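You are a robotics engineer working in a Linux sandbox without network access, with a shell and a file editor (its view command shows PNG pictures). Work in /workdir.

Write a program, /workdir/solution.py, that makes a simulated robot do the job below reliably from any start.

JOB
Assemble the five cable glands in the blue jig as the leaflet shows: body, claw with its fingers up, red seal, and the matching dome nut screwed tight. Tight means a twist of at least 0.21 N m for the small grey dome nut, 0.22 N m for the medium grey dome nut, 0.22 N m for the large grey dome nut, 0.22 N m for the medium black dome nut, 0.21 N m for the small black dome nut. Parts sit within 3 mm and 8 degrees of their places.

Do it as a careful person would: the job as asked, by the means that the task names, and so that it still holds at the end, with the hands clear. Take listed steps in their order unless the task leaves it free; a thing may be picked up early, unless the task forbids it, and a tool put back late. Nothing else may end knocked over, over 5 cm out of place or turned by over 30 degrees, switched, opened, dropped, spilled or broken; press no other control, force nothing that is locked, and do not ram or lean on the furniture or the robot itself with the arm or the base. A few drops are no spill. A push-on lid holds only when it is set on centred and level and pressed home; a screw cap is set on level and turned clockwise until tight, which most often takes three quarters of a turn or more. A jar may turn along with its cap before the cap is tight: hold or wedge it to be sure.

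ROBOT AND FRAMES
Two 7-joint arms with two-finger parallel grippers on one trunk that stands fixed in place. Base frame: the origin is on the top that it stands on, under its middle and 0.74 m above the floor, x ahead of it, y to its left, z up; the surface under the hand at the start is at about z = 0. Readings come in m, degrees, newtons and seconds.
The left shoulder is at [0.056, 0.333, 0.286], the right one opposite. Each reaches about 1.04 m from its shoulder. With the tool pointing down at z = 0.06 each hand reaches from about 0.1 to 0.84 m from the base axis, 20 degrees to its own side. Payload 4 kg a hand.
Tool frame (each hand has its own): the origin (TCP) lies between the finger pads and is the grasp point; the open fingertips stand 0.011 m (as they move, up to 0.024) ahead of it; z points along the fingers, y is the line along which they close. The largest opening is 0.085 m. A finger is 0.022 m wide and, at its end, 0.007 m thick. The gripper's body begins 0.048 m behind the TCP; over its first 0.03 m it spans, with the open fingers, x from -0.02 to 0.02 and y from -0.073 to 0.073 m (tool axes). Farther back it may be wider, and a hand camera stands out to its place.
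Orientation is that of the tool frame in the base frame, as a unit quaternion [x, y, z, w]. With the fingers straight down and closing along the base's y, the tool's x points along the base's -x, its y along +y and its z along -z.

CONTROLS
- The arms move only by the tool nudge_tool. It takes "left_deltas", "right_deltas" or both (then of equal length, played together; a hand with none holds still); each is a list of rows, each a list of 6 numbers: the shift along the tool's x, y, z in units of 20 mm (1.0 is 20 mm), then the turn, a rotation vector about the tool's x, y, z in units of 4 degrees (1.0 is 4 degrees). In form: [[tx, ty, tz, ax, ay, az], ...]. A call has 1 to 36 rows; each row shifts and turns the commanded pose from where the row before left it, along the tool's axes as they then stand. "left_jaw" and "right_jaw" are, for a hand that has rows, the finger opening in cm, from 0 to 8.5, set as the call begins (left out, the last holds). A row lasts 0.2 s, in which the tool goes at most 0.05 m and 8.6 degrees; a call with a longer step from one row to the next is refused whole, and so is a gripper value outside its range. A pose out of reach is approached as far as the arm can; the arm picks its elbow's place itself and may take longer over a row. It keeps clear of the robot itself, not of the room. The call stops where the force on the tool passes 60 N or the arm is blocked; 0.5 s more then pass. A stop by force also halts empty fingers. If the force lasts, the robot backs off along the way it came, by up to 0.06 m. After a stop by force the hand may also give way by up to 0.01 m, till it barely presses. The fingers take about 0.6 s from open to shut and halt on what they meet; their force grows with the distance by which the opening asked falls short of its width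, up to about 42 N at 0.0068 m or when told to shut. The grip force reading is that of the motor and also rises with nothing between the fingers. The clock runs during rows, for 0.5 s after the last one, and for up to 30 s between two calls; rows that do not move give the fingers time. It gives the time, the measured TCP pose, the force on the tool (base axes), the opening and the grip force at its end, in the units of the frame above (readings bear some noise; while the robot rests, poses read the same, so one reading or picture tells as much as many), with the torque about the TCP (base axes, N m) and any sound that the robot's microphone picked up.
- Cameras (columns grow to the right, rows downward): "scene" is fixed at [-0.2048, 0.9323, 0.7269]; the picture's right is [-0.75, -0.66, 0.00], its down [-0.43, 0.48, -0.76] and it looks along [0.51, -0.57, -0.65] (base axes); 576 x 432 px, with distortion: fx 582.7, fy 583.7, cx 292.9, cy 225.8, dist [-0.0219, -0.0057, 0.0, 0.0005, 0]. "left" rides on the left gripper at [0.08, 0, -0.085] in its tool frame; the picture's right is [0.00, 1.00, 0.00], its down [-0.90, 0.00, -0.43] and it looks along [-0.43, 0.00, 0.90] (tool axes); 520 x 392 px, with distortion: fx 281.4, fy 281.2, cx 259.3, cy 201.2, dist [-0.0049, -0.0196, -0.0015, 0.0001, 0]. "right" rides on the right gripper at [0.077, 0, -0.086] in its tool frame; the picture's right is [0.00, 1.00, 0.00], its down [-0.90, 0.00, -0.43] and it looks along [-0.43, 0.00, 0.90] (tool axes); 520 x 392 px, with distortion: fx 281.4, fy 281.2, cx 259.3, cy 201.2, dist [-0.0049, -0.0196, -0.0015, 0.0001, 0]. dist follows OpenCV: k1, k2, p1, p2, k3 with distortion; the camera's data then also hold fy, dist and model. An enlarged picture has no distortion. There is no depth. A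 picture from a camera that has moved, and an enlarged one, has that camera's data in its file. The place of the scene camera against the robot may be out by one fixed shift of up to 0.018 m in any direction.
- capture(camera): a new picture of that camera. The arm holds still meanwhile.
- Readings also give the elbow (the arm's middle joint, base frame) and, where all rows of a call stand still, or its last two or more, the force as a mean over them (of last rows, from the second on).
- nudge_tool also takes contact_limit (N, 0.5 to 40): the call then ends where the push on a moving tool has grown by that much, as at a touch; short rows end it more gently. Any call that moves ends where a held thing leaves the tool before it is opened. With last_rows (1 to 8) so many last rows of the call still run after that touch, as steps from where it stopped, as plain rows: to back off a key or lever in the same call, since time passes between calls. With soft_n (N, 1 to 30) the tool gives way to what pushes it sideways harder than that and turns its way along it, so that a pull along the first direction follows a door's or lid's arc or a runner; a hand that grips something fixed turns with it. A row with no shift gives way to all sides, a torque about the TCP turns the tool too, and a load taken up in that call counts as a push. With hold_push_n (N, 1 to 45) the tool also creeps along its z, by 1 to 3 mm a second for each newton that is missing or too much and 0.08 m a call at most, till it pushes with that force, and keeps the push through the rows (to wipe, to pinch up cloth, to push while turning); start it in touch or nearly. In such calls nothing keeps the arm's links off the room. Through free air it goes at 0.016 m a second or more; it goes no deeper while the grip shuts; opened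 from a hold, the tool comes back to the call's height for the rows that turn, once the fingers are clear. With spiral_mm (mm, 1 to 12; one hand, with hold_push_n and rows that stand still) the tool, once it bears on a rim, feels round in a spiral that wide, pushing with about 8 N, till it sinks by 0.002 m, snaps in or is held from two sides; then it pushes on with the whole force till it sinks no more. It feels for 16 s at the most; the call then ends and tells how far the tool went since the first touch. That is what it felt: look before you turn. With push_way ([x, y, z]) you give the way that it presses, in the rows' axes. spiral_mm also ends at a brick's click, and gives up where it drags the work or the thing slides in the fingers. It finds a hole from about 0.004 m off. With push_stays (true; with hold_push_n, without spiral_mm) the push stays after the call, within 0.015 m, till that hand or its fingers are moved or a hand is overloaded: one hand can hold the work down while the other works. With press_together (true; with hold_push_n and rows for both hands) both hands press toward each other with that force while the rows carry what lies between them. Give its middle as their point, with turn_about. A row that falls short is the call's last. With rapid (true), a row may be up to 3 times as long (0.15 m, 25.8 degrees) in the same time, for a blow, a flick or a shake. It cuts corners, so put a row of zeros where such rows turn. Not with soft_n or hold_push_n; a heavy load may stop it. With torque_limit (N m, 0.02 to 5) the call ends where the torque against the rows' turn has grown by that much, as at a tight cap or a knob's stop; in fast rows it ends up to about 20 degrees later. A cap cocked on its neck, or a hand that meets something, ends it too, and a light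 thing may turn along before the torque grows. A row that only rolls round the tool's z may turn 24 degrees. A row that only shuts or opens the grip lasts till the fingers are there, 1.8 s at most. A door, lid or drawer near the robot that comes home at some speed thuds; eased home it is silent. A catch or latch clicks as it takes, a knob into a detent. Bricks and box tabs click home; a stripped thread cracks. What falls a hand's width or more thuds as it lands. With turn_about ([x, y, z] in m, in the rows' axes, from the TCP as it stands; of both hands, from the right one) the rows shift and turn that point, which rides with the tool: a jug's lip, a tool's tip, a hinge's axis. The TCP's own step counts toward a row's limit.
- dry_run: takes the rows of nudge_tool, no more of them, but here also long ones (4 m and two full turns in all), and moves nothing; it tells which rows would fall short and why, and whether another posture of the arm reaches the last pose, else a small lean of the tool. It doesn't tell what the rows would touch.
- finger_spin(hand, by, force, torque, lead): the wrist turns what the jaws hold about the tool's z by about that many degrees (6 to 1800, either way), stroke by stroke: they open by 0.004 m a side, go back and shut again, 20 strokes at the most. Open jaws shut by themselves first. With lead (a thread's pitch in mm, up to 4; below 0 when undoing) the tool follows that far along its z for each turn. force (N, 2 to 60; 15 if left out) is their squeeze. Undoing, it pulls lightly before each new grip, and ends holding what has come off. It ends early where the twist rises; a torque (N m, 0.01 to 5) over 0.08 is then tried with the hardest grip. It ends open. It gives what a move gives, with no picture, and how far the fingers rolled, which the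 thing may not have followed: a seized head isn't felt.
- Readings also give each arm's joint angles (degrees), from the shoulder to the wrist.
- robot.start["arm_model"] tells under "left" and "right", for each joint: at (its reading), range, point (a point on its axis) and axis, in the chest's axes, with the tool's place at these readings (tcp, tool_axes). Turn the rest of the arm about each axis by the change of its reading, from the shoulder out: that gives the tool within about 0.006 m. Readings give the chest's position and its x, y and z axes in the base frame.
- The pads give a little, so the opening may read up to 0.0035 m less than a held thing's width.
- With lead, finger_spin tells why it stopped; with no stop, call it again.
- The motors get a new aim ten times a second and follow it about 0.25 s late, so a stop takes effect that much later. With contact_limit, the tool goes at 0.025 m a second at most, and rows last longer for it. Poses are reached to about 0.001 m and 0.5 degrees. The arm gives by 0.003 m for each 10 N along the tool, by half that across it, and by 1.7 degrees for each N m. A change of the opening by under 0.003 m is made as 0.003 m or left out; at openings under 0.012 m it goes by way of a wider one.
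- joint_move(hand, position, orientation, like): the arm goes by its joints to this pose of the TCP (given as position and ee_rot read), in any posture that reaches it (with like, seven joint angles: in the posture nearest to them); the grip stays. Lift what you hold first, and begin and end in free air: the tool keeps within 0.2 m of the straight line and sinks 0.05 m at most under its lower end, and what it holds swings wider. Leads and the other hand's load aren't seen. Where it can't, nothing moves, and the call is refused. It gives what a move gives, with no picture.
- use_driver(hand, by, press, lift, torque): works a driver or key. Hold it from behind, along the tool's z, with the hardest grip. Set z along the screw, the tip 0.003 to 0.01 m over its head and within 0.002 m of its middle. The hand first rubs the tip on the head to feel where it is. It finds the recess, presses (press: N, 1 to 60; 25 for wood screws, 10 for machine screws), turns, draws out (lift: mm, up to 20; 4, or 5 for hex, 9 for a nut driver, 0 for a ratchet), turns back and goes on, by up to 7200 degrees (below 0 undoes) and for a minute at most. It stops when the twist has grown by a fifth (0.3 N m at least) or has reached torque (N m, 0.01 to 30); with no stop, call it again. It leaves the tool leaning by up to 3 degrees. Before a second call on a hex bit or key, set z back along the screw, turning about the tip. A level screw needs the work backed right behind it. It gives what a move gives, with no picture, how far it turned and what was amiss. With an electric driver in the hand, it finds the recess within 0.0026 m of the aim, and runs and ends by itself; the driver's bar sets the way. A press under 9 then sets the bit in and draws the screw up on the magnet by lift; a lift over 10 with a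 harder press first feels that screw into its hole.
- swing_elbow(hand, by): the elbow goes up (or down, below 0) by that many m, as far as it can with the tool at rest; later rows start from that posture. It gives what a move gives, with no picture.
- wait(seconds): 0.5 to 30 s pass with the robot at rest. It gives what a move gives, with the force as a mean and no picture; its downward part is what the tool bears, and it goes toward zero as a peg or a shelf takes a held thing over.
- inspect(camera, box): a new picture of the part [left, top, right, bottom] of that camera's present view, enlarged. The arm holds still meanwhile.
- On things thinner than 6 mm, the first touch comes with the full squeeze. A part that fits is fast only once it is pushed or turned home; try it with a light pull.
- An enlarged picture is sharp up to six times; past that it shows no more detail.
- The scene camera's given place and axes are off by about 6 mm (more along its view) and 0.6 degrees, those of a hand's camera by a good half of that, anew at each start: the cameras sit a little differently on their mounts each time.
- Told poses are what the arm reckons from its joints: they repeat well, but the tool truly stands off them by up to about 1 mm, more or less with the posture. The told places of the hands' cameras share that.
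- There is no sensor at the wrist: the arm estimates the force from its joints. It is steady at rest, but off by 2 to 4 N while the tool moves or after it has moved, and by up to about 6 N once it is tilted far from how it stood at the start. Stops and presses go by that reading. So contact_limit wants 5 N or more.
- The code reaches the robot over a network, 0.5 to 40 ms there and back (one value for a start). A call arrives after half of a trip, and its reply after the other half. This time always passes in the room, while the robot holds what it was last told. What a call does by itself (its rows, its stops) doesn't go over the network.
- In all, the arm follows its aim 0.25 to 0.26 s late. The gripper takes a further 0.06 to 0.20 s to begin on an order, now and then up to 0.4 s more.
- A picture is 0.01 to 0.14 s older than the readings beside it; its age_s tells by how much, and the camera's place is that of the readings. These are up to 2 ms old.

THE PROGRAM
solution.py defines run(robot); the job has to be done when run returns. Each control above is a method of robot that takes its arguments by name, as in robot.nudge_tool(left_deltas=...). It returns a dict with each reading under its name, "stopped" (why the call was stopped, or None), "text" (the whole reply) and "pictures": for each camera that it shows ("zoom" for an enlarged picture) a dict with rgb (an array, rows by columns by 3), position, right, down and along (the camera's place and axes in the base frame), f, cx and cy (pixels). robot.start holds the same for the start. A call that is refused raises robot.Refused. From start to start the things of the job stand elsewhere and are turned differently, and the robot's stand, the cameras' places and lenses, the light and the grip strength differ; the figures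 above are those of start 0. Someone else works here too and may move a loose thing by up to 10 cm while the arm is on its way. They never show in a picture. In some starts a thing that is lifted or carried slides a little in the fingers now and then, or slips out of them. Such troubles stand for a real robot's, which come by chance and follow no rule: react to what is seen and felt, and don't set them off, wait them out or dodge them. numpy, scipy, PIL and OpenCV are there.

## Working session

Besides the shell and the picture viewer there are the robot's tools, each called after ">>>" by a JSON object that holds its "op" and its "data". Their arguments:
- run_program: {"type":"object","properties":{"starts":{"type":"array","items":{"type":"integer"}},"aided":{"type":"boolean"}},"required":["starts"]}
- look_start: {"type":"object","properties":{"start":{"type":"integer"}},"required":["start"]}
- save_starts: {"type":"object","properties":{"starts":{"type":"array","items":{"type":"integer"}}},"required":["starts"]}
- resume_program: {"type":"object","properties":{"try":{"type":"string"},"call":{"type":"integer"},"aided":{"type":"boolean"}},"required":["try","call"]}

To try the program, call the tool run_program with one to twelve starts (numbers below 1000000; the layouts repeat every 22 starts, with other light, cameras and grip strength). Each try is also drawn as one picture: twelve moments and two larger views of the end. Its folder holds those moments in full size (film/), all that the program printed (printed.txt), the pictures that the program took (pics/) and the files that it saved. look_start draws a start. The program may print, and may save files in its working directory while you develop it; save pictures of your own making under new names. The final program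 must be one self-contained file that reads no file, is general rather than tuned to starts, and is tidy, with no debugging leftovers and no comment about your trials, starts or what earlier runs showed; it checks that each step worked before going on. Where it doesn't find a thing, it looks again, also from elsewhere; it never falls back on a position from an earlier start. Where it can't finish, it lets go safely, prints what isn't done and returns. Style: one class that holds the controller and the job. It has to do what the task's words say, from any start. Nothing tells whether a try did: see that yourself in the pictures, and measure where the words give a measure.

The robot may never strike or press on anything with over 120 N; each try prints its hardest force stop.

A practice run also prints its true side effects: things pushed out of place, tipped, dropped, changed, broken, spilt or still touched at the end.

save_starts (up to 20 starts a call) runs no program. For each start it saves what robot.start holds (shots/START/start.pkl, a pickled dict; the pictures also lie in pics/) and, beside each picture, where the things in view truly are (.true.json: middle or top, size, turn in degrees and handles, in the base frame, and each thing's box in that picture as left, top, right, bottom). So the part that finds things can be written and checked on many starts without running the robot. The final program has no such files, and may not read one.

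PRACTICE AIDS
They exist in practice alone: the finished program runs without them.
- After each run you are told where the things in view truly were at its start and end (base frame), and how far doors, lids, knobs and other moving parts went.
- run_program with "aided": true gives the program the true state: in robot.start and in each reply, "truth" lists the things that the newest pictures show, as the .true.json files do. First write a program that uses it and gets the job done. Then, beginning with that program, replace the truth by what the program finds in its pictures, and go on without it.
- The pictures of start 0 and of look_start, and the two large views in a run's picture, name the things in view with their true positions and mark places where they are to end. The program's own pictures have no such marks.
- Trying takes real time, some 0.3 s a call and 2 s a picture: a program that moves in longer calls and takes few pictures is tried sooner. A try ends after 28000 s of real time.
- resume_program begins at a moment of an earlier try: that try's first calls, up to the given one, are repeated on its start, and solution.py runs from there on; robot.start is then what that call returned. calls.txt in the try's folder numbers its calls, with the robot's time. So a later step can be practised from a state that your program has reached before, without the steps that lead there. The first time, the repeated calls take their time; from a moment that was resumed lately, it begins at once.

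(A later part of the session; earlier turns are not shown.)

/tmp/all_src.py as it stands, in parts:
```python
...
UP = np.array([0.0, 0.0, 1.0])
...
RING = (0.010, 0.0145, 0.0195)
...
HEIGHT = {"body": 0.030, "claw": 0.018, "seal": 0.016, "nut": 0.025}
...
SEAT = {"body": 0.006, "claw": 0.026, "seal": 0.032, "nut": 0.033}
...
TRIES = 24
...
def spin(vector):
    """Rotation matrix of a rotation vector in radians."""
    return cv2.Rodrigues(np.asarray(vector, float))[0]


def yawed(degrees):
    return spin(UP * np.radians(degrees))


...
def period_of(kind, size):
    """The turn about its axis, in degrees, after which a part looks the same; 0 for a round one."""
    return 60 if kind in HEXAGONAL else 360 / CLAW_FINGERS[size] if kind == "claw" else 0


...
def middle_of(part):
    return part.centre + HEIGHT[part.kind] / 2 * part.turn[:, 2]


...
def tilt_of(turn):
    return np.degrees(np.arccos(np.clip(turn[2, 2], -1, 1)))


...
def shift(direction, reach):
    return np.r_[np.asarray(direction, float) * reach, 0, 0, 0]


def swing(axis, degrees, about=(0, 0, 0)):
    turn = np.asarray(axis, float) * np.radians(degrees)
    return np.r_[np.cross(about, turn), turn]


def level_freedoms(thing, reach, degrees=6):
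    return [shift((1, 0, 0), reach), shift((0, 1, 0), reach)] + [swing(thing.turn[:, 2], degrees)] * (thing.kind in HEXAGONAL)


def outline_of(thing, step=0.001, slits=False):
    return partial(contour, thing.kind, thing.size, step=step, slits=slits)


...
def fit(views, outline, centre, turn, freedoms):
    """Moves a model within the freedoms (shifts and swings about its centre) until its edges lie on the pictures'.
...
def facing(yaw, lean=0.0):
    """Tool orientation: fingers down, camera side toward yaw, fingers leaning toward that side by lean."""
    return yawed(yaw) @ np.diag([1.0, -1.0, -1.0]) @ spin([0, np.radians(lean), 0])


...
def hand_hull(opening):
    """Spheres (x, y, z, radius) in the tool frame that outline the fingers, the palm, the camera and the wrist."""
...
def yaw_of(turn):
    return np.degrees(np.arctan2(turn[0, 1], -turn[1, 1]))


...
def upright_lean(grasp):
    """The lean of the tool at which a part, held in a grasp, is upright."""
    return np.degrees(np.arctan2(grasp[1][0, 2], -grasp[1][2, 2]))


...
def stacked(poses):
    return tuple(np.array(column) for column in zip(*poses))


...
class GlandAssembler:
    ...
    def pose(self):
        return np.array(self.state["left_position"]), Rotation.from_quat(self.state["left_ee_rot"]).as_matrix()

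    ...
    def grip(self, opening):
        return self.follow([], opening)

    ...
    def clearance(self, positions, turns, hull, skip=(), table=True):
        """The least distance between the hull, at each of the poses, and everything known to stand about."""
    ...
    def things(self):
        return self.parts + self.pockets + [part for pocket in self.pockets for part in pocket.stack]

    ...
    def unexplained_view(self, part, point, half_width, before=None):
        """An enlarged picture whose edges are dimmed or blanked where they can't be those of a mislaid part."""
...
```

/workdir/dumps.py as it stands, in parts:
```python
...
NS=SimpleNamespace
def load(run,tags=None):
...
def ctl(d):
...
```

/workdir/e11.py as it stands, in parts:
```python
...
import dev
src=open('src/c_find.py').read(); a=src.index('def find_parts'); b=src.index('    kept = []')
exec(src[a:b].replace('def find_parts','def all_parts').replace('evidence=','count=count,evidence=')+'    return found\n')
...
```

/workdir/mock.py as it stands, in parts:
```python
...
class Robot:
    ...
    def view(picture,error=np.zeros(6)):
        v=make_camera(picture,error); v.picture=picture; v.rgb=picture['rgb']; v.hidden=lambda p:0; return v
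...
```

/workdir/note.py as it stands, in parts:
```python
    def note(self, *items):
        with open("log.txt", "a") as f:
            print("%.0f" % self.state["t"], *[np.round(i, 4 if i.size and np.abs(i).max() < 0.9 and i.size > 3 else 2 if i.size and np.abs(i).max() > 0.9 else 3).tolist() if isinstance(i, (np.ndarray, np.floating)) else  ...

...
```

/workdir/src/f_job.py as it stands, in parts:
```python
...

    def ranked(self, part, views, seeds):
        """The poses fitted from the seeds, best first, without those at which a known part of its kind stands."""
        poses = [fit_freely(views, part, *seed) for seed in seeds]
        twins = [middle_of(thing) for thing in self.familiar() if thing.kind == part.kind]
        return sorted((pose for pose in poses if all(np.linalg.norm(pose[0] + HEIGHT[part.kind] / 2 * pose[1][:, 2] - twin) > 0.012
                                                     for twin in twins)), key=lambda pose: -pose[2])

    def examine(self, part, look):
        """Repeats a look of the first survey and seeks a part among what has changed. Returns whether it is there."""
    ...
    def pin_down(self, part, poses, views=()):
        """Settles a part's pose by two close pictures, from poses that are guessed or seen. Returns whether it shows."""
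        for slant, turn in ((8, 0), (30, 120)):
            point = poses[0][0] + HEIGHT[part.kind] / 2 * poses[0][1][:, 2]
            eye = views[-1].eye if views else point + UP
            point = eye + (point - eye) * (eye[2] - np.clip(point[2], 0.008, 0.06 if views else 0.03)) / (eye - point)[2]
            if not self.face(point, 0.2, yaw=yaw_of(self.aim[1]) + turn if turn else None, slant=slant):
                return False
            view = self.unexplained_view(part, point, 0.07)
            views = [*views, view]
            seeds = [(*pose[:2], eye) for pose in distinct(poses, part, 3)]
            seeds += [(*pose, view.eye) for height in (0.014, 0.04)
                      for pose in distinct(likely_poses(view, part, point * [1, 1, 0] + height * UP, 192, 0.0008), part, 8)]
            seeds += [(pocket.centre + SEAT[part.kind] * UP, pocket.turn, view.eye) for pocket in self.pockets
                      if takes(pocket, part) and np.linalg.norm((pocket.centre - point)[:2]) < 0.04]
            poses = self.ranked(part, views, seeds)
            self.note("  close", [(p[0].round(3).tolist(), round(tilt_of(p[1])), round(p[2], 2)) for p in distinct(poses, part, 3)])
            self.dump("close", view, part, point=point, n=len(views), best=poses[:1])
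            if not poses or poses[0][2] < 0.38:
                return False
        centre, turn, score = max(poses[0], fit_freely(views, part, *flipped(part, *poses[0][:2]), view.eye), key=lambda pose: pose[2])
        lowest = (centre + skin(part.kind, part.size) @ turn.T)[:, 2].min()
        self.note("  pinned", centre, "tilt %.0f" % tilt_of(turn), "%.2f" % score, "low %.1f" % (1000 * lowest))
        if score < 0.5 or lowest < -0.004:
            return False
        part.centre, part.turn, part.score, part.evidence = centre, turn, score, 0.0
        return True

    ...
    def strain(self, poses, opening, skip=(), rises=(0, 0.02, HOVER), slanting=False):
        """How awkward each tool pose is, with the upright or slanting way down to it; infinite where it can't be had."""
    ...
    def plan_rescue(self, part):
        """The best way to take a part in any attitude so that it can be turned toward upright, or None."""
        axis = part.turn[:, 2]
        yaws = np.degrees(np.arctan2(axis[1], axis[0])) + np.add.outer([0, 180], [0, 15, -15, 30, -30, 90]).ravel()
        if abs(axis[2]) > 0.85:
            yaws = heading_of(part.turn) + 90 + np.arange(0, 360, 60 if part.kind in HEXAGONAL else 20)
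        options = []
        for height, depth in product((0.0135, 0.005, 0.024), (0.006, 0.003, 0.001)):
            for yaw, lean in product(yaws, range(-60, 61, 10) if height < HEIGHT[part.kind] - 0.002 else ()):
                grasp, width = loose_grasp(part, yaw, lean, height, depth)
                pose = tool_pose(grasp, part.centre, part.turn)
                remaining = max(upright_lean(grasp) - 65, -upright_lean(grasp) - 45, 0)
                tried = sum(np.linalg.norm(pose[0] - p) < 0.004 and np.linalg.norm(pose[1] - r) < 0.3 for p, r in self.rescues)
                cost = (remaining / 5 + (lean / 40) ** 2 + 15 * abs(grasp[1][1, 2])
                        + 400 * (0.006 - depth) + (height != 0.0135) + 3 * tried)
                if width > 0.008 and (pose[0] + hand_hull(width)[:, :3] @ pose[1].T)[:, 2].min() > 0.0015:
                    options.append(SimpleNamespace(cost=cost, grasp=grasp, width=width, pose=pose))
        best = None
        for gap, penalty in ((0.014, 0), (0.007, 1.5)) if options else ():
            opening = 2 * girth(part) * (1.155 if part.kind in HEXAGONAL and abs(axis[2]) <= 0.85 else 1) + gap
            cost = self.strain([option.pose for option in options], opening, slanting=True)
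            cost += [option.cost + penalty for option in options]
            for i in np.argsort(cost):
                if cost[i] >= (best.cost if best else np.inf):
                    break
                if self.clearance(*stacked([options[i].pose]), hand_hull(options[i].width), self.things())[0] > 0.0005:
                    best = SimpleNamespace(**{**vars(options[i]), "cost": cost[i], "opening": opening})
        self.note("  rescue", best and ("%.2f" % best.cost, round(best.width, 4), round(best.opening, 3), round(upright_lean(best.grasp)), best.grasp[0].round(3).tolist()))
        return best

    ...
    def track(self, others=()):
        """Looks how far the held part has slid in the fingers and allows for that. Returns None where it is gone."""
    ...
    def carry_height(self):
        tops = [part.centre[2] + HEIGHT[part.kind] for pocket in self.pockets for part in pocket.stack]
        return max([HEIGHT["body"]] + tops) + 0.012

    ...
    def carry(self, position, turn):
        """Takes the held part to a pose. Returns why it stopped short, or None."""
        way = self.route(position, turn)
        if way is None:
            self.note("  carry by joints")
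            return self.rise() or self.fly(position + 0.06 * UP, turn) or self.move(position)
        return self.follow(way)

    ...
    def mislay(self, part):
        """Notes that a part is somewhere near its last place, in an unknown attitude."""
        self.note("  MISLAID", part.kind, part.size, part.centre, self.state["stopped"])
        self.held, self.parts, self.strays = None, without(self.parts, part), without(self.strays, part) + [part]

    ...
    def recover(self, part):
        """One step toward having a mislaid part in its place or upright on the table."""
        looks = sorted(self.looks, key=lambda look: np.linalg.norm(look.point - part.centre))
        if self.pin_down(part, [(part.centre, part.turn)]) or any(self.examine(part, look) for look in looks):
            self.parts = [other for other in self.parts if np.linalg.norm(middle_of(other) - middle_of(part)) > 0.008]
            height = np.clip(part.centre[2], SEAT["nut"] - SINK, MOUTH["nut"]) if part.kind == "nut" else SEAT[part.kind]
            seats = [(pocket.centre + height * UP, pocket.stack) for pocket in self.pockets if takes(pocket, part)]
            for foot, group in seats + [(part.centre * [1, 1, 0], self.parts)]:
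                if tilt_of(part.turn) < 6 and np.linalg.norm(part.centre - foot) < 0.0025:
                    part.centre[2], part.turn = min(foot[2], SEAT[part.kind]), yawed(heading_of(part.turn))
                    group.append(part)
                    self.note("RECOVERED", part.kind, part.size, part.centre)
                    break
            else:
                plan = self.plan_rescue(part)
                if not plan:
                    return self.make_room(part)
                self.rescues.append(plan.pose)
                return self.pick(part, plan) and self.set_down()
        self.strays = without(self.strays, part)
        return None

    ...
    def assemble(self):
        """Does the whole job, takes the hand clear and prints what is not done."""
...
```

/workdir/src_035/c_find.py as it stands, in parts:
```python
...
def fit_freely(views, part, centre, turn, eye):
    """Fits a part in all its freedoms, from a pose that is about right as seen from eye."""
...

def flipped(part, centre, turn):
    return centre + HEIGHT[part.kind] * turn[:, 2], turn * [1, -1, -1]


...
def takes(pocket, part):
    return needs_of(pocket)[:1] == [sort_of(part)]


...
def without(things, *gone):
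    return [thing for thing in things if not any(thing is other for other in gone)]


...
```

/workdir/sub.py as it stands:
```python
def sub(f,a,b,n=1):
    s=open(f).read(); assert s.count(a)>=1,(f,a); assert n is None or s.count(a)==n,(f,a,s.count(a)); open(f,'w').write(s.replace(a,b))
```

View /tmp/m.png

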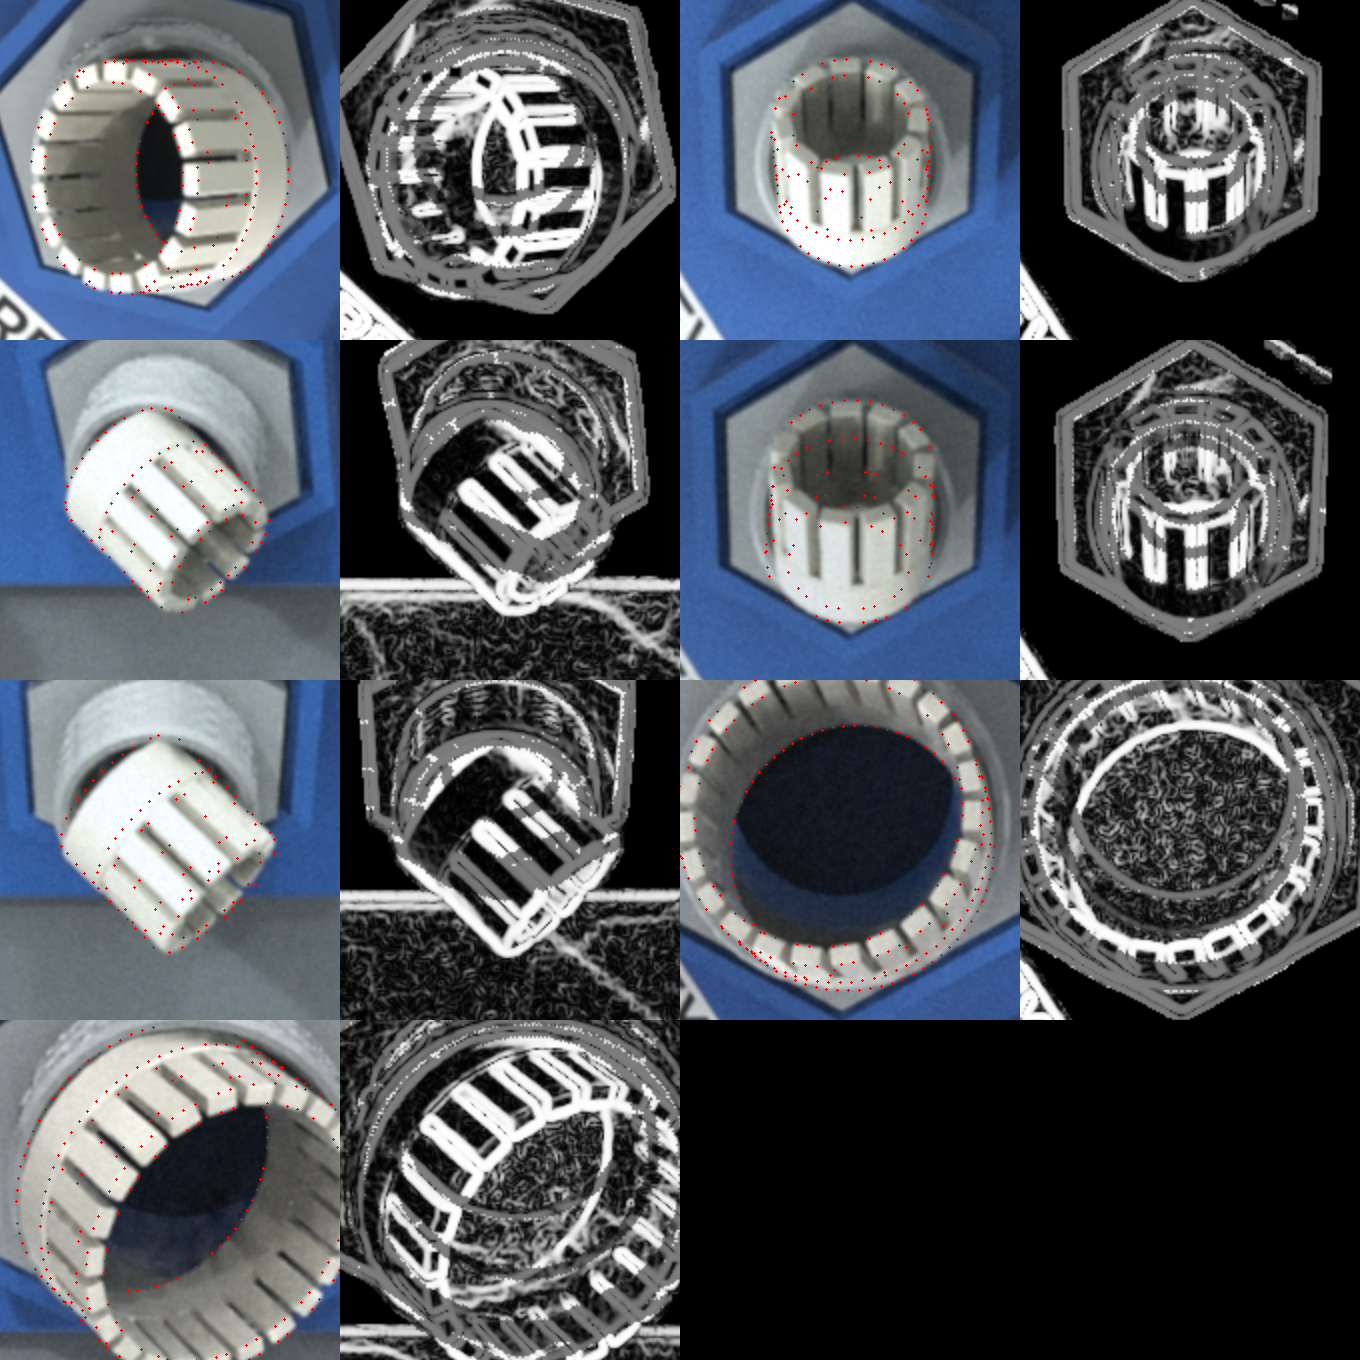

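```bash
cd /workdir && grep -n -E "DROP|ERROR|MISLAID|RECOVERED|GAVE|STEP|pinned|rescue|seated| grip|set down| track| lower" runs/036_start1004/log.txt | awk '/STEP claw 2 False True/{f=1} f' | head -42 | cut -c1-170; grep -c . runs/036_start1004/log.txt; grep -E "MISLAID" runs/036_start1004/log.txt | awk '{print $3,$4}' | sort | uniq -c
```

```text
278:778 STEP claw 2 False True
283:788   lower left 0.1 [0.432, -0.133] [-0.1, 1.1, 3.3] None
284:789   grip -1.3 9.8 0.67 [-1.38, 0.17]
286:793   track 0.84 0.3 off [0.537, -0.309, 0.269]
287:794 DROP seal 2 False [0.293, 0.498]
288:794   MISLAID seal 2 [0.294, 0.498, 0.068] None
289:794 STEP seal 2 False False
293:807   pinned [0.292, 0.492, 0.032] tilt 5 0.55 low 30.7
294:807   rescue ('0.57', np.float64(0.0389), 0.053, 5, [-0.001, -0.0, 0.03])
295:821   lower left -0.0 [0.366, -0.285] [-1.6, 0.7, 1.4] None
296:822   grip -0.4 17.9 0.66 [0.594, 0.159]
298:823   set down [0.4, 0.613, 0.03] tilt 0 lean 5 0.6
300:827   track 0.91 0.1 off [0.402, 0.321, 0.634]
301:830   lower left 5.9 [0.436, 0.462] [-0.1, 0.6, -2.3] stopped in row 15 (left hand): the force on the tool changed by as much as was asked; the commanded pose now lie
302:830   track 0.90 1.9 off [0.91, -0.03, 0.03] [-0.879, -0.0, -0.449] [-0.0, -4.46, -0.0] w -0.4
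303:833   MISLAID seal 2 [0.403, 0.615, 0.006] None
306:841   pinned [0.403, 0.615, 0.006] tilt 0 0.83 low 6.2
307:841   rescue ('0.08', np.float64(0.0389), 0.053, 0, [-0.0, -0.0, 0.03])
308:857   lower left -0.7 [0.07, 0.065] [0.2, 0.5, 1.2] None
309:858   grip -0.4 17.4 0.66 [-0.415, 0.159]
311:859   set down [0.403, 0.615, 0.03] tilt 0 lean 0 0.2
313:861   track 0.87 0.1 off [0.291, 0.703, 0.271]
314:865   lower left 6.5 [0.494, 0.129] [0.7, 1.1, 1.1] stopped in row 15 (left hand): the force on the tool changed by as much as was asked; the commanded pose now lies 
315:865   track 0.89 0.2 off [0.466, 0.337, 0.038]
316:867   MISLAID seal 2 [0.403, 0.614, 0.006] None
319:875   pinned [0.403, 0.614, 0.007] tilt 0 0.83 low 6.4
320:875   rescue ('0.08', 0.039, 0.053, 0, [-0.0, -0.0, 0.03])
321:891   lower left -0.8 [0.137, 0.132] [-0.2, 0.9, 1.8] None
322:893   grip -0.5 17.7 0.64 [-0.152, 0.135]
324:894   set down [0.402, 0.615, 0.03] tilt 0 lean 0 0.2
326:896   track 0.85 0.2 off [-0.206, -0.314, 0.765]
327:900   lower left 6.5 [0.329, 0.374] [0.6, 1.0, 1.3] stopped in row 15 (left hand): the force on the tool changed by as much as was asked; the commanded pose now lies 
328:900   track 0.87 0.8 off [0.733, 0.377, 0.129]
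329:902   MISLAID seal 2 [0.403, 0.615, 0.006] None
332:910   pinned [0.403, 0.614, 0.006] tilt 2 0.77 low 5.7
333:910   rescue ('0.30', 0.039, 0.053, -8, [0.002, 0.0, 0.03])
334:922   lower left 0.3 [0.333, -0.074] [-0.2, 0.4, 2.6] None
335:924   grip -0.5 17.8 0.57 [-0.752, 0.216]
337:925   set down [0.403, 0.616, 0.031] tilt 0 lean -8 0.2
339:929   track 0.73 0.3 off [0.294, 0.512, 0.404]
340:933   lower left 5.8 [0.069, -0.222] [-0.4, 1.1, 2.5] stopped in row 15 (left hand): the force on the tool changed by as much as was asked; the commanded pose now lie
341:933   track 0.82 0.5 off [-0.031, 0.54, -0.339]
621
      5 body 0
      2 body 2
      3 claw 2
     27 seal 2
```

```bash
cd /workdir && cat > ed.py <<'EOF'
from sub import sub
sub("src/c_find.py", '''def flipped(part, centre, turn):
''', '''def fit_wedged(views, claw, body):
    """Fits a claw that has come to rest askew in the mouth of a body. So likely a pose scores more than it shows."""
    outline, half, poses = outline_of(claw, 0.0015, slits=True), HEIGHT["claw"] / 2, []
    middle, tilt = body.centre + (HEIGHT["body"] + 0.0047) * UP, 0.01 / RING[claw.size]
    for yaw, over in product(range(0, 360, 20), (0, np.pi)):
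        turn = yawed(yaw) @ spin([0, tilt + over, 0])
        roll = swing(turn[:, 2], period_of("claw", claw.size) / 2)
        centre, turn, _ = fit(views, outline, middle - half * turn[:, 2], turn, level_freedoms(claw, 0.002) + [roll])
        poses.append(fit(views, outline, centre, turn, [shift(axis, 0.001) for axis in np.eye(3)]
                         + [swing(axis, 4, half * turn[:, 2]) for axis in turn.T]))
    centre, turn, score = max(poses, key=lambda pose: pose[2])
    return centre, turn, score + 0.14


def flipped(part, centre, turn):
''')
EOF
python3 ed.py; ./build.sh x2.py; cat > v4.py <<'EOF'
from dumps import *
import time,sys,glob
from multiprocessing import Pool
def job(run):
    out=[];views=[]
    for d in load(run,("close",)):
        part=NS(**d.part) if isinstance(d.part,dict) else d.part
        if part.kind!="claw": continue
        g=ctl(d)
        ks=[k for k in g.pockets if k.size==part.size and len(k.stack)==1 and np.linalg.norm(k.centre[:2]-d.point[:2])<0.04]
        if not ks: views=[]; continue
        v=g.unexplained_view(part,d.point,0.07)
        views=(views[-1:] if views and d.t-last<16 and d.n>1 else [])+[v]; last=d.t
        t0=time.time()
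        c,r,s=fit_wedged(views,part,ks[0].stack[0])
        tr=[t for t in (d.truth or []) if 'claw' in t.get('name','') and np.linalg.norm(np.array(t['middle'][:2])-ks[0].centre[:2])<0.01]
        out.append(f"{run} {d.t:.0f} size {part.size} black {ks[0].black} n {len(views)} tilt {tilt_of(r):.0f} score {s:.2f} truth z {[t['middle'][2] for t in tr]} {time.time()-t0:.1f}s")
    return out
runs=[os.path.basename(p) for p in sorted(glob.glob('runs/03[456]_start*'))]
with Pool(4) as p:
    for o in p.map(job,runs):
        for l in o: print(l)
EOF
timeout 550 python3 v4.py
```

```text
multiprocessing.pool.RemoteTraceback: 
"""
Traceback (most recent call last):
  File "/workdir/v4.py", line 16, in job
    tr=[t for t in (d.truth or []) if 'claw' in t.get('name','') and np.linalg.norm(np.array(t['middle'][:2])-ks[0].centre[:2])<0.01]
                                                                                             ~^^^^^^^^^^
KeyError: 'middle'
"""

The above exception was the direct cause of the following exception:

Traceback (most recent call last):
  File "/workdir/v4.py", line 21, in <module>
    for o in p.map(job,runs):
             ~~~~~^^^^^^^^^^
KeyError: 'middle'
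```

```bash
cd /workdir && python3 -c "
from dumps import *
d=load('036_start1011',('close',))[0]; print([t for t in d.truth if 'claw' in t['name']][:1])"
```

```text
[{'name': 'small claw', 'centre': [0.489, 0.738, 0.009], 'size': [0.02, 0.02, 0.018], 'yaw': -109.0, 'tilt': 0, 'foot_top_z': [0.0, 0.018]}]
```

```bash
cd /workdir && sed -i "s/t\['middle'\]\[:2\]/t['centre'][:2]/; s/t\['middle'\]\[2\]/(t['centre'][2],t.get('tilt'))/" v4.py && OMP_NUM_THREADS=1 timeout 550 python3 v4.py
```

```text
034_start1000 752 size 0 black False n 1 tilt 121 score 0.46 truth z [] 6.0s
034_start1000 759 size 0 black False n 2 tilt 125 score 0.41 truth z [] 10.0s
034_start1000 775 size 0 black False n 1 tilt 126 score 0.47 truth z [] 5.8s
034_start1000 784 size 0 black False n 2 tilt 55 score 0.39 truth z [] 10.4s
034_start1009 1033 size 0 black True n 1 tilt 131 score 0.42 truth z [] 5.1s
034_start1012 689 size 2 black False n 1 tilt 153 score 0.41 truth z [] 9.1s
034_start1012 698 size 2 black False n 2 tilt 30 score 0.33 truth z [] 16.7s
034_start1015 843 size 2 black False n 1 tilt 25 score 0.51 truth z [(0.038, 12)] 8.2s
034_start1015 853 size 2 black False n 2 tilt 25 score 0.43 truth z [(0.038, 12)] 15.6s
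034_start1015 1014 size 1 black True n 1 tilt 39 score 0.48 truth z [(0.04, 30)] 5.2s
034_start1015 1022 size 1 black True n 2 tilt 33 score 0.58 truth z [(0.04, 30)] 14.7s
034_start1018 429 size 2 black False n 1 tilt 156 score 0.45 truth z [] 9.4s
035_start1001 1420 size 0 black False n 1 tilt 125 score 0.45 truth z [] 7.1s
035_start1001 1427 size 0 black False n 2 tilt 126 score 0.41 truth z [] 11.4s
035_start1003 683 size 2 black False n 1 tilt 26 score 0.68 truth z [(0.038, 25)] 9.3s
035_start1003 690 size 2 black False n 2 tilt 26 score 0.67 truth z [(0.038, 25)] 16.1s
035_start1003 1256 size 1 black True n 1 tilt 144 score 0.46 truth z [] 5.8s
035_start1003 1267 size 1 black True n 2 tilt 142 score 0.35 truth z [] 14.5s
035_start1003 1389 size 0 black False n 1 tilt 55 score 0.55 truth z [(0.041, 52)] 6.2s
035_start1004 528 size 2 black False n 1 tilt 154 score 0.53 truth z [] 8.1s
035_start1004 542 size 2 black False n 2 tilt 152 score 0.43 truth z [] 17.4s
035_start1004 878 size 2 black False n 1 tilt 153 score 0.51 truth z [] 9.5s
035_start1004 886 size 2 black False n 2 tilt 150 score 0.41 truth z [] 16.4s
035_start1004 934 size 2 black False n 1 tilt 153 score 0.51 truth z [] 8.2s
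035_start1004 947 size 2 black False n 2 tilt 152 score 0.42 truth z [] 17.3s
035_start1004 1359 size 2 black False n 1 tilt 154 score 0.50 truth z [] 9.6s
035_start1004 1367 size 2 black False n 2 tilt 150 score 0.41 truth z [] 19.7s
035_start1004 1417 size 2 black False n 1 tilt 153 score 0.52 truth z [] 8.0s
035_start1004 1431 size 2 black False n 2 tilt 151 score 0.41 truth z [] 13.3s
035_start1006 1137 size 0 black True n 1 tilt 54 score 0.40 truth z [] 2.3s
035_start1007 997 size 2 black False n 1 tilt 151 score 0.51 truth z [] 8.2s
035_start1007 1010 size 2 black False n 2 tilt 150 score 0.41 truth z [] 15.1s
035_start1021 1197 size 2 black False n 1 tilt 156 score 0.47 truth z [] 9.0s
035_start1021 1215 size 2 black False n 1 tilt 154 score 0.48 truth z [] 8.4s
035_start1021 1229 size 2 black False n 2 tilt 30 score 0.39 truth z [] 16.8s
036_start1003 885 size 1 black False n 1 tilt 145 score 0.52 truth z [] 7.8s
036_start1003 894 size 1 black False n 2 tilt 144 score 0.41 truth z [] 15.8s
036_start1003 916 size 1 black False n 1 tilt 142 score 0.49 truth z [] 8.3s
036_start1003 928 size 1 black False n 2 tilt 138 score 0.36 truth z [] 15.5s
036_start1005 558 size 1 black True n 1 tilt 36 score 0.39 truth z [] 5.8s
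036_start1005 921 size 0 black True n 1 tilt 53 score 0.39 truth z [] 5.2s
036_start1005 931 size 0 black True n 2 tilt 55 score 0.34 truth z [] 11.5s
036_start1005 956 size 0 black True n 1 tilt 117 score 0.42 truth z [] 6.7s
036_start1005 962 size 0 black True n 2 tilt 122 score 0.32 truth z [] 11.2s
036_start1005 986 size 0 black True n 1 tilt 56 score 0.42 truth z [] 6.1s
036_start1005 995 size 0 black True n 2 tilt 56 score 0.31 truth z [] 9.6s
036_start1008 1187 size 0 black False n 1 tilt 54 score 0.55 truth z [(0.041, 53)] 6.3s
036_start1011 569 size 1 black False n 1 tilt 42 score 0.66 truth z [(0.041, 42)] 7.6s
036_start1011 585 size 1 black True n 1 tilt 143 score 0.46 truth z [] 8.9s
036_start1011 598 size 1 black True n 2 tilt 36 score 0.37 truth z [] 16.4s
036_start1012 843 size 2 black False n 1 tilt 29 score 0.64 truth z [(0.04, 28)] 10.0s
036_start1012 854 size 2 black False n 2 tilt 29 score 0.62 truth z [(0.04, 28)] 10.3s
036_start1012 883 size 2 black False n 1 tilt 28 score 0.57 truth z [(0.04, 28)] 4.3s
036_start1012 1116 size 1 black False n 1 tilt 141 score 0.47 truth z [] 3.5s
```

```bash
cd /workdir && cat > ed.py <<'EOF'
from sub import sub
sub("src/c_find.py", '''    middle, tilt = body.centre + (HEIGHT["body"] + 0.0047) * UP, 0.01 / RING[claw.size]
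    for yaw, over in product(range(0, 360, 20), (0, np.pi)):
        turn = yawed(yaw) @ spin([0, tilt + over, 0])
''', '''    for yaw, (high_side, height) in product(range(0, 360, 20), ((0.01, 0.0347), (0.006, 0.0325))):
        middle, turn = body.centre + height * UP, yawed(yaw) @ spin([0, high_side / RING[claw.size], 0])
''')
sub("src/f_job.py", '''            seeds += [(pocket.centre + SEAT[part.kind] * UP, pocket.turn, view.eye) for pocket in self.pockets
                      if takes(pocket, part) and np.linalg.norm((pocket.centre - point)[:2]) < 0.04]
            poses = self.ranked(part, views, seeds)
''', '''            pockets = self.takers(part, point, 0.04)
            seeds += [(pocket.centre + SEAT[part.kind] * UP, pocket.turn, view.eye) for pocket in pockets]
            wedged = [fit_wedged(views, part, pocket.stack[0]) for pocket in pockets if part.kind == "claw"]
            poses = self.ranked(part, views, seeds, wedged)
''')
sub("src/f_job.py", '''    def ranked(self, part, views, seeds):
        """The poses fitted from the seeds, best first, without those at which a known part of its kind stands."""
        poses = [fit_freely(views, part, *seed) for seed in seeds]
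''', '''    def takers(self, part, point, reach):
        """The pockets within reach of a point whose next part is of this sort."""
        return [pocket for pocket in self.pockets if takes(pocket, part) and np.linalg.norm((pocket.centre - point)[:2]) < reach]

    def ranked(self, part, views, seeds, fitted=()):
        """The poses fitted from the seeds or before, best first, without those at which a known part of its kind stands."""
        poses = [*fitted, *(fit_freely(views, part, *seed) for seed in seeds)]
''')
sub("src/f_job.py", '''                if self.clearance(*stacked([options[i].pose]), hand_hull(options[i].width), self.things())[0] > 0.0005:
                    best = SimpleNamespace(**{**vars(options[i]), "cost": cost[i], "opening": opening})
''', '''                # Shutting, the fingers may push loose parts aside, but had better not take a fitted one along.
                shut = partial(self.clearance, *stacked([options[i].pose]), hand_hull(options[i].width))
                total = cost[i] + (0 if shut(self.parts)[0] > 0.0005 else 6 if shut(self.things())[0] > 0.0005 else np.inf)
                if total < (best.cost if best else np.inf):
                    best = SimpleNamespace(**{**vars(options[i]), "cost": total, "opening": opening})
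''')
sub("src/f_job.py", '''        if self.pin_down(part, [(part.centre, part.turn)]) or any(self.examine(part, look) for look in looks):
''', '''        bodies = [pocket.stack[0] for pocket in without(self.takers(part, part.centre, 0.12), *self.takers(part, part.centre, 0.03))
                  if part.kind == "claw"]
        guesses = [(part.centre, part.turn)] + [(middle_of(body), body.turn) for body in bodies]
        if any(self.pin_down(part, [guess]) for guess in guesses) or any(self.examine(part, look) for look in looks):
''')
sub("src/f_job.py", '''                if tilt_of(part.turn) < 6 and np.linalg.norm(part.centre - foot) < 0.0025:
''', '''                if tilt_of(part.turn) < 6 and np.linalg.norm((part.centre - foot) / [0.0045, 0.0045, 0.0025]) < 1:
''')
EOF
python3 ed.py; grep -n "def without" -A3 src/*.py; sed -n '/def recover/,/def advance/p' src/f_job.py
cat > x3.py <<'EOF'


class Spy:
    def __init__(self, robot):
        self.robot, self.truth = robot, None

    def __getattr__(self, name):
        return getattr(self.robot, name)

    def inspect(self, **k):
        r = self.robot.inspect(**k)
        self.truth = r.get("truth")
        return r


class Dropper(GlandAssembler):
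    truth = property(lambda self: self.robot.truth)

    def tighten(self, pocket):
        return True

    def insert(self, pocket):
        part, key = self.held, (id(pocket), self.held.kind)
        if key in self.dropped or self.rng.random() > {"body": 0.1, "claw": 0.9, "seal": 0.6, "nut": 0.5}[part.kind]:
            self.dropped.add(key)
            return super().insert(pocket)
        self.dropped.add(key)
        for _ in range(60):
            spot = pocket.centre + yawed(self.rng.uniform(0, 360))[:, 0] * self.rng.uniform(0.001, 0.005)
            turn = facing(yaw_of(self.aim[1]) + self.rng.uniform(-60, 60), upright_lean(part.grasp) + self.rng.uniform(-25, 25))
            position = spot * [1, 1, 0] + (self.carry_height() + 0.004) * UP - turn @ part.grasp[0]
            if np.isfinite(self.strain([(position, turn)], part.width + 0.02)[0]):
                self.carry(position, turn)
                self.track()
                self.grip(part.width + 0.012)
                self.note("DROP", part.kind, part.size, part.black, spot[:2])
                if self.rng.random() < 0.3:
                    part.centre = part.centre + yawed(self.rng.uniform(0, 360))[:, 0] * 0.05
                return self.mislay(part)
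        return super().insert(pocket)

    def advance(self, pocket):
        if self.state["t"] > 1350:
            pocket.tries = TRIES
            return
        super().advance(pocket)

    def recover(self, part):
        super().recover(part)
        if not any(part is stray for stray in self.strays) and not any(part is thing for thing in self.things()):
            self.note("GAVE UP", part.kind, part.size)
            for pocket in self.pockets:
                if takes(pocket, part):
                    pocket.tries = TRIES
                    break


def run(robot):
    job = Dropper(Spy(robot))
    job.dropped, job.rng = set(), np.random.default_rng(int(1e4 * sum(robot.start["left_position"])))
    job.assemble()
EOF
./build.sh x3.py; OMP_NUM_THREADS=1 timeout 550 python3 v4.py | awk '{print $1,$2,$4,$8,$10,$12,$15,$16}' | sort -k6 -n -r | head -22
```

```text
src/c_find.py:230:def without(things, *gone):
src/c_find.py-231-    return [thing for thing in things if not any(thing is other for other in gone)]
src/c_find.py-232-
src/c_find.py-233-
    def recover(self, part):
        """One step toward having a mislaid part in its place or upright on the table."""
        looks = sorted(self.looks, key=lambda look: np.linalg.norm(look.point - part.centre))
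        bodies = [pocket.stack[0] for pocket in without(self.takers(part, part.centre, 0.12), *self.takers(part, part.centre, 0.03))
                  if part.kind == "claw"]
        guesses = [(part.centre, part.turn)] + [(middle_of(body), body.turn) for body in bodies]
        if any(self.pin_down(part, [guess]) for guess in guesses) or any(self.examine(part, look) for look in looks):
            self.parts = [other for other in self.parts if np.linalg.norm(middle_of(other) - middle_of(part)) > 0.008]
            height = np.clip(part.centre[2], SEAT["nut"] - SINK, MOUTH["nut"]) if part.kind == "nut" else SEAT[part.kind]
            seats = [(pocket.centre + height * UP, pocket.stack) for pocket in self.pockets if takes(pocket, part)]
            for foot, group in seats + [(part.centre * [1, 1, 0], self.parts)]:
                if tilt_of(part.turn) < 6 and np.linalg.norm((part.centre - foot) / [0.0045, 0.0045, 0.0025]) < 1:
                    part.centre[2], part.turn = min(foot[2], SEAT[part.kind]), yawed(heading_of(part.turn))
                    group.append(part)
                    self.note("RECOVERED", part.kind, part.size, part.centre)
                    break
            else:
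                plan = self.plan_rescue(part)
                if not plan:
                    return self.make_room(part)
                self.rescues.append(plan.pose)
                return self.pick(part, plan) and self.set_down()
        self.strays = without(self.strays, part)
        return None

    def advance(self, pocket):
034_start1015 1014 1 1 30 0.70 [(0.04, 30)]
035_start1003 683 2 1 26 0.68 [(0.038, 25)]
034_start1015 843 2 1 13 0.68 [(0.038, 12)]
034_start1015 1022 1 2 29 0.68 [(0.04, 30)]
035_start1003 690 2 2 26 0.67 [(0.038, 25)]
036_start1011 569 1 1 42 0.66 [(0.041, 42)]
036_start1012 843 2 1 29 0.64 [(0.04, 28)]
036_start1012 854 2 2 29 0.62 [(0.04, 28)]
034_start1015 853 2 2 14 0.61 [(0.038, 12)]
036_start1012 883 2 1 28 0.57 [(0.04, 28)]
036_start1008 1187 0 1 54 0.55 [(0.041, 53)]
035_start1003 1389 0 1 55 0.55 [(0.041, 52)]
034_start1000 775 0 1 35 0.53 [] 5.5s
035_start1004 934 2 1 17 0.52 [] 10.0s
036_start1003 916 1 1 24 0.51 [] 7.2s
036_start1003 885 1 1 22 0.51 [] 8.1s
035_start1007 997 2 1 16 0.50 [] 9.0s
035_start1004 528 2 1 13 0.50 [] 8.3s
035_start1004 1417 2 1 18 0.50 [] 9.0s
035_start1004 1359 2 1 18 0.50 [] 9.0s
036_start1012 1116 1 1 19 0.49 [] 3.6s
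035_start1004 878 2 1 18 0.49 [] 9.9s
```

```bash
cd /workdir && cat > ed.py <<'EOF'
from sub import sub
sub("src/c_find.py", '''    return centre, turn, score + 0.14
''', '''    return centre, turn, score + 0.14 * min(tilt_of(turn) / 22, 1)
''')
sub("src/c_find.py", '''"""Fits a claw that has come to rest askew in the mouth of a body. So likely a pose scores more than it shows."""''',
'''"""Fits a claw that rests askew in the mouth of a body; the score makes up for the edges that the two share."""''')
sub("src/f_job.py", '''        bodies = [pocket.stack[0] for pocket in without(self.takers(part, part.centre, 0.12), *self.takers(part, part.centre, 0.03))
                  if part.kind == "claw"]
        guesses = [(part.centre, part.turn)] + [(middle_of(body), body.turn) for body in bodies]
''', '''        guesses = [(part.centre, part.turn)]
        if part.kind == "claw":
            pockets = without(self.takers(part, part.centre, 0.12), *self.takers(part, part.centre, 0.03))
            guesses += [(pocket.centre + SEAT["claw"] * UP, pocket.turn) for pocket in pockets]
''')
EOF
python3 ed.py; ./build.sh; python3 mock.py 0 | tail -2;  ./build.sh x3.py; OMP_NUM_THREADS=1 timeout 550 python3 v4.py | awk '$8==2{print $1,$2,$4,$8,$10,$12,$15,$16}' | sort -k6 -n -r | head -8
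```

```text
All five glands are assembled and tight.
0 placed 20 tight 5 t 1001 calls 514 pics 193 staged 1 cpu 14 []
034_start1015 1022 1 2 29 0.68 [(0.04, 30)]
035_start1003 690 2 2 26 0.67 [(0.038, 25)]
036_start1012 854 2 2 29 0.62 [(0.04, 28)]
034_start1015 853 2 2 14 0.56 [(0.038, 12)]
034_start1000 759 0 2 35 0.43 [] 11.6s
036_start1003 928 1 2 23 0.41 [] 15.1s
036_start1003 894 1 2 24 0.41 [] 16.6s
035_start1007 1010 2 2 29 0.41 [] 17.0s
```

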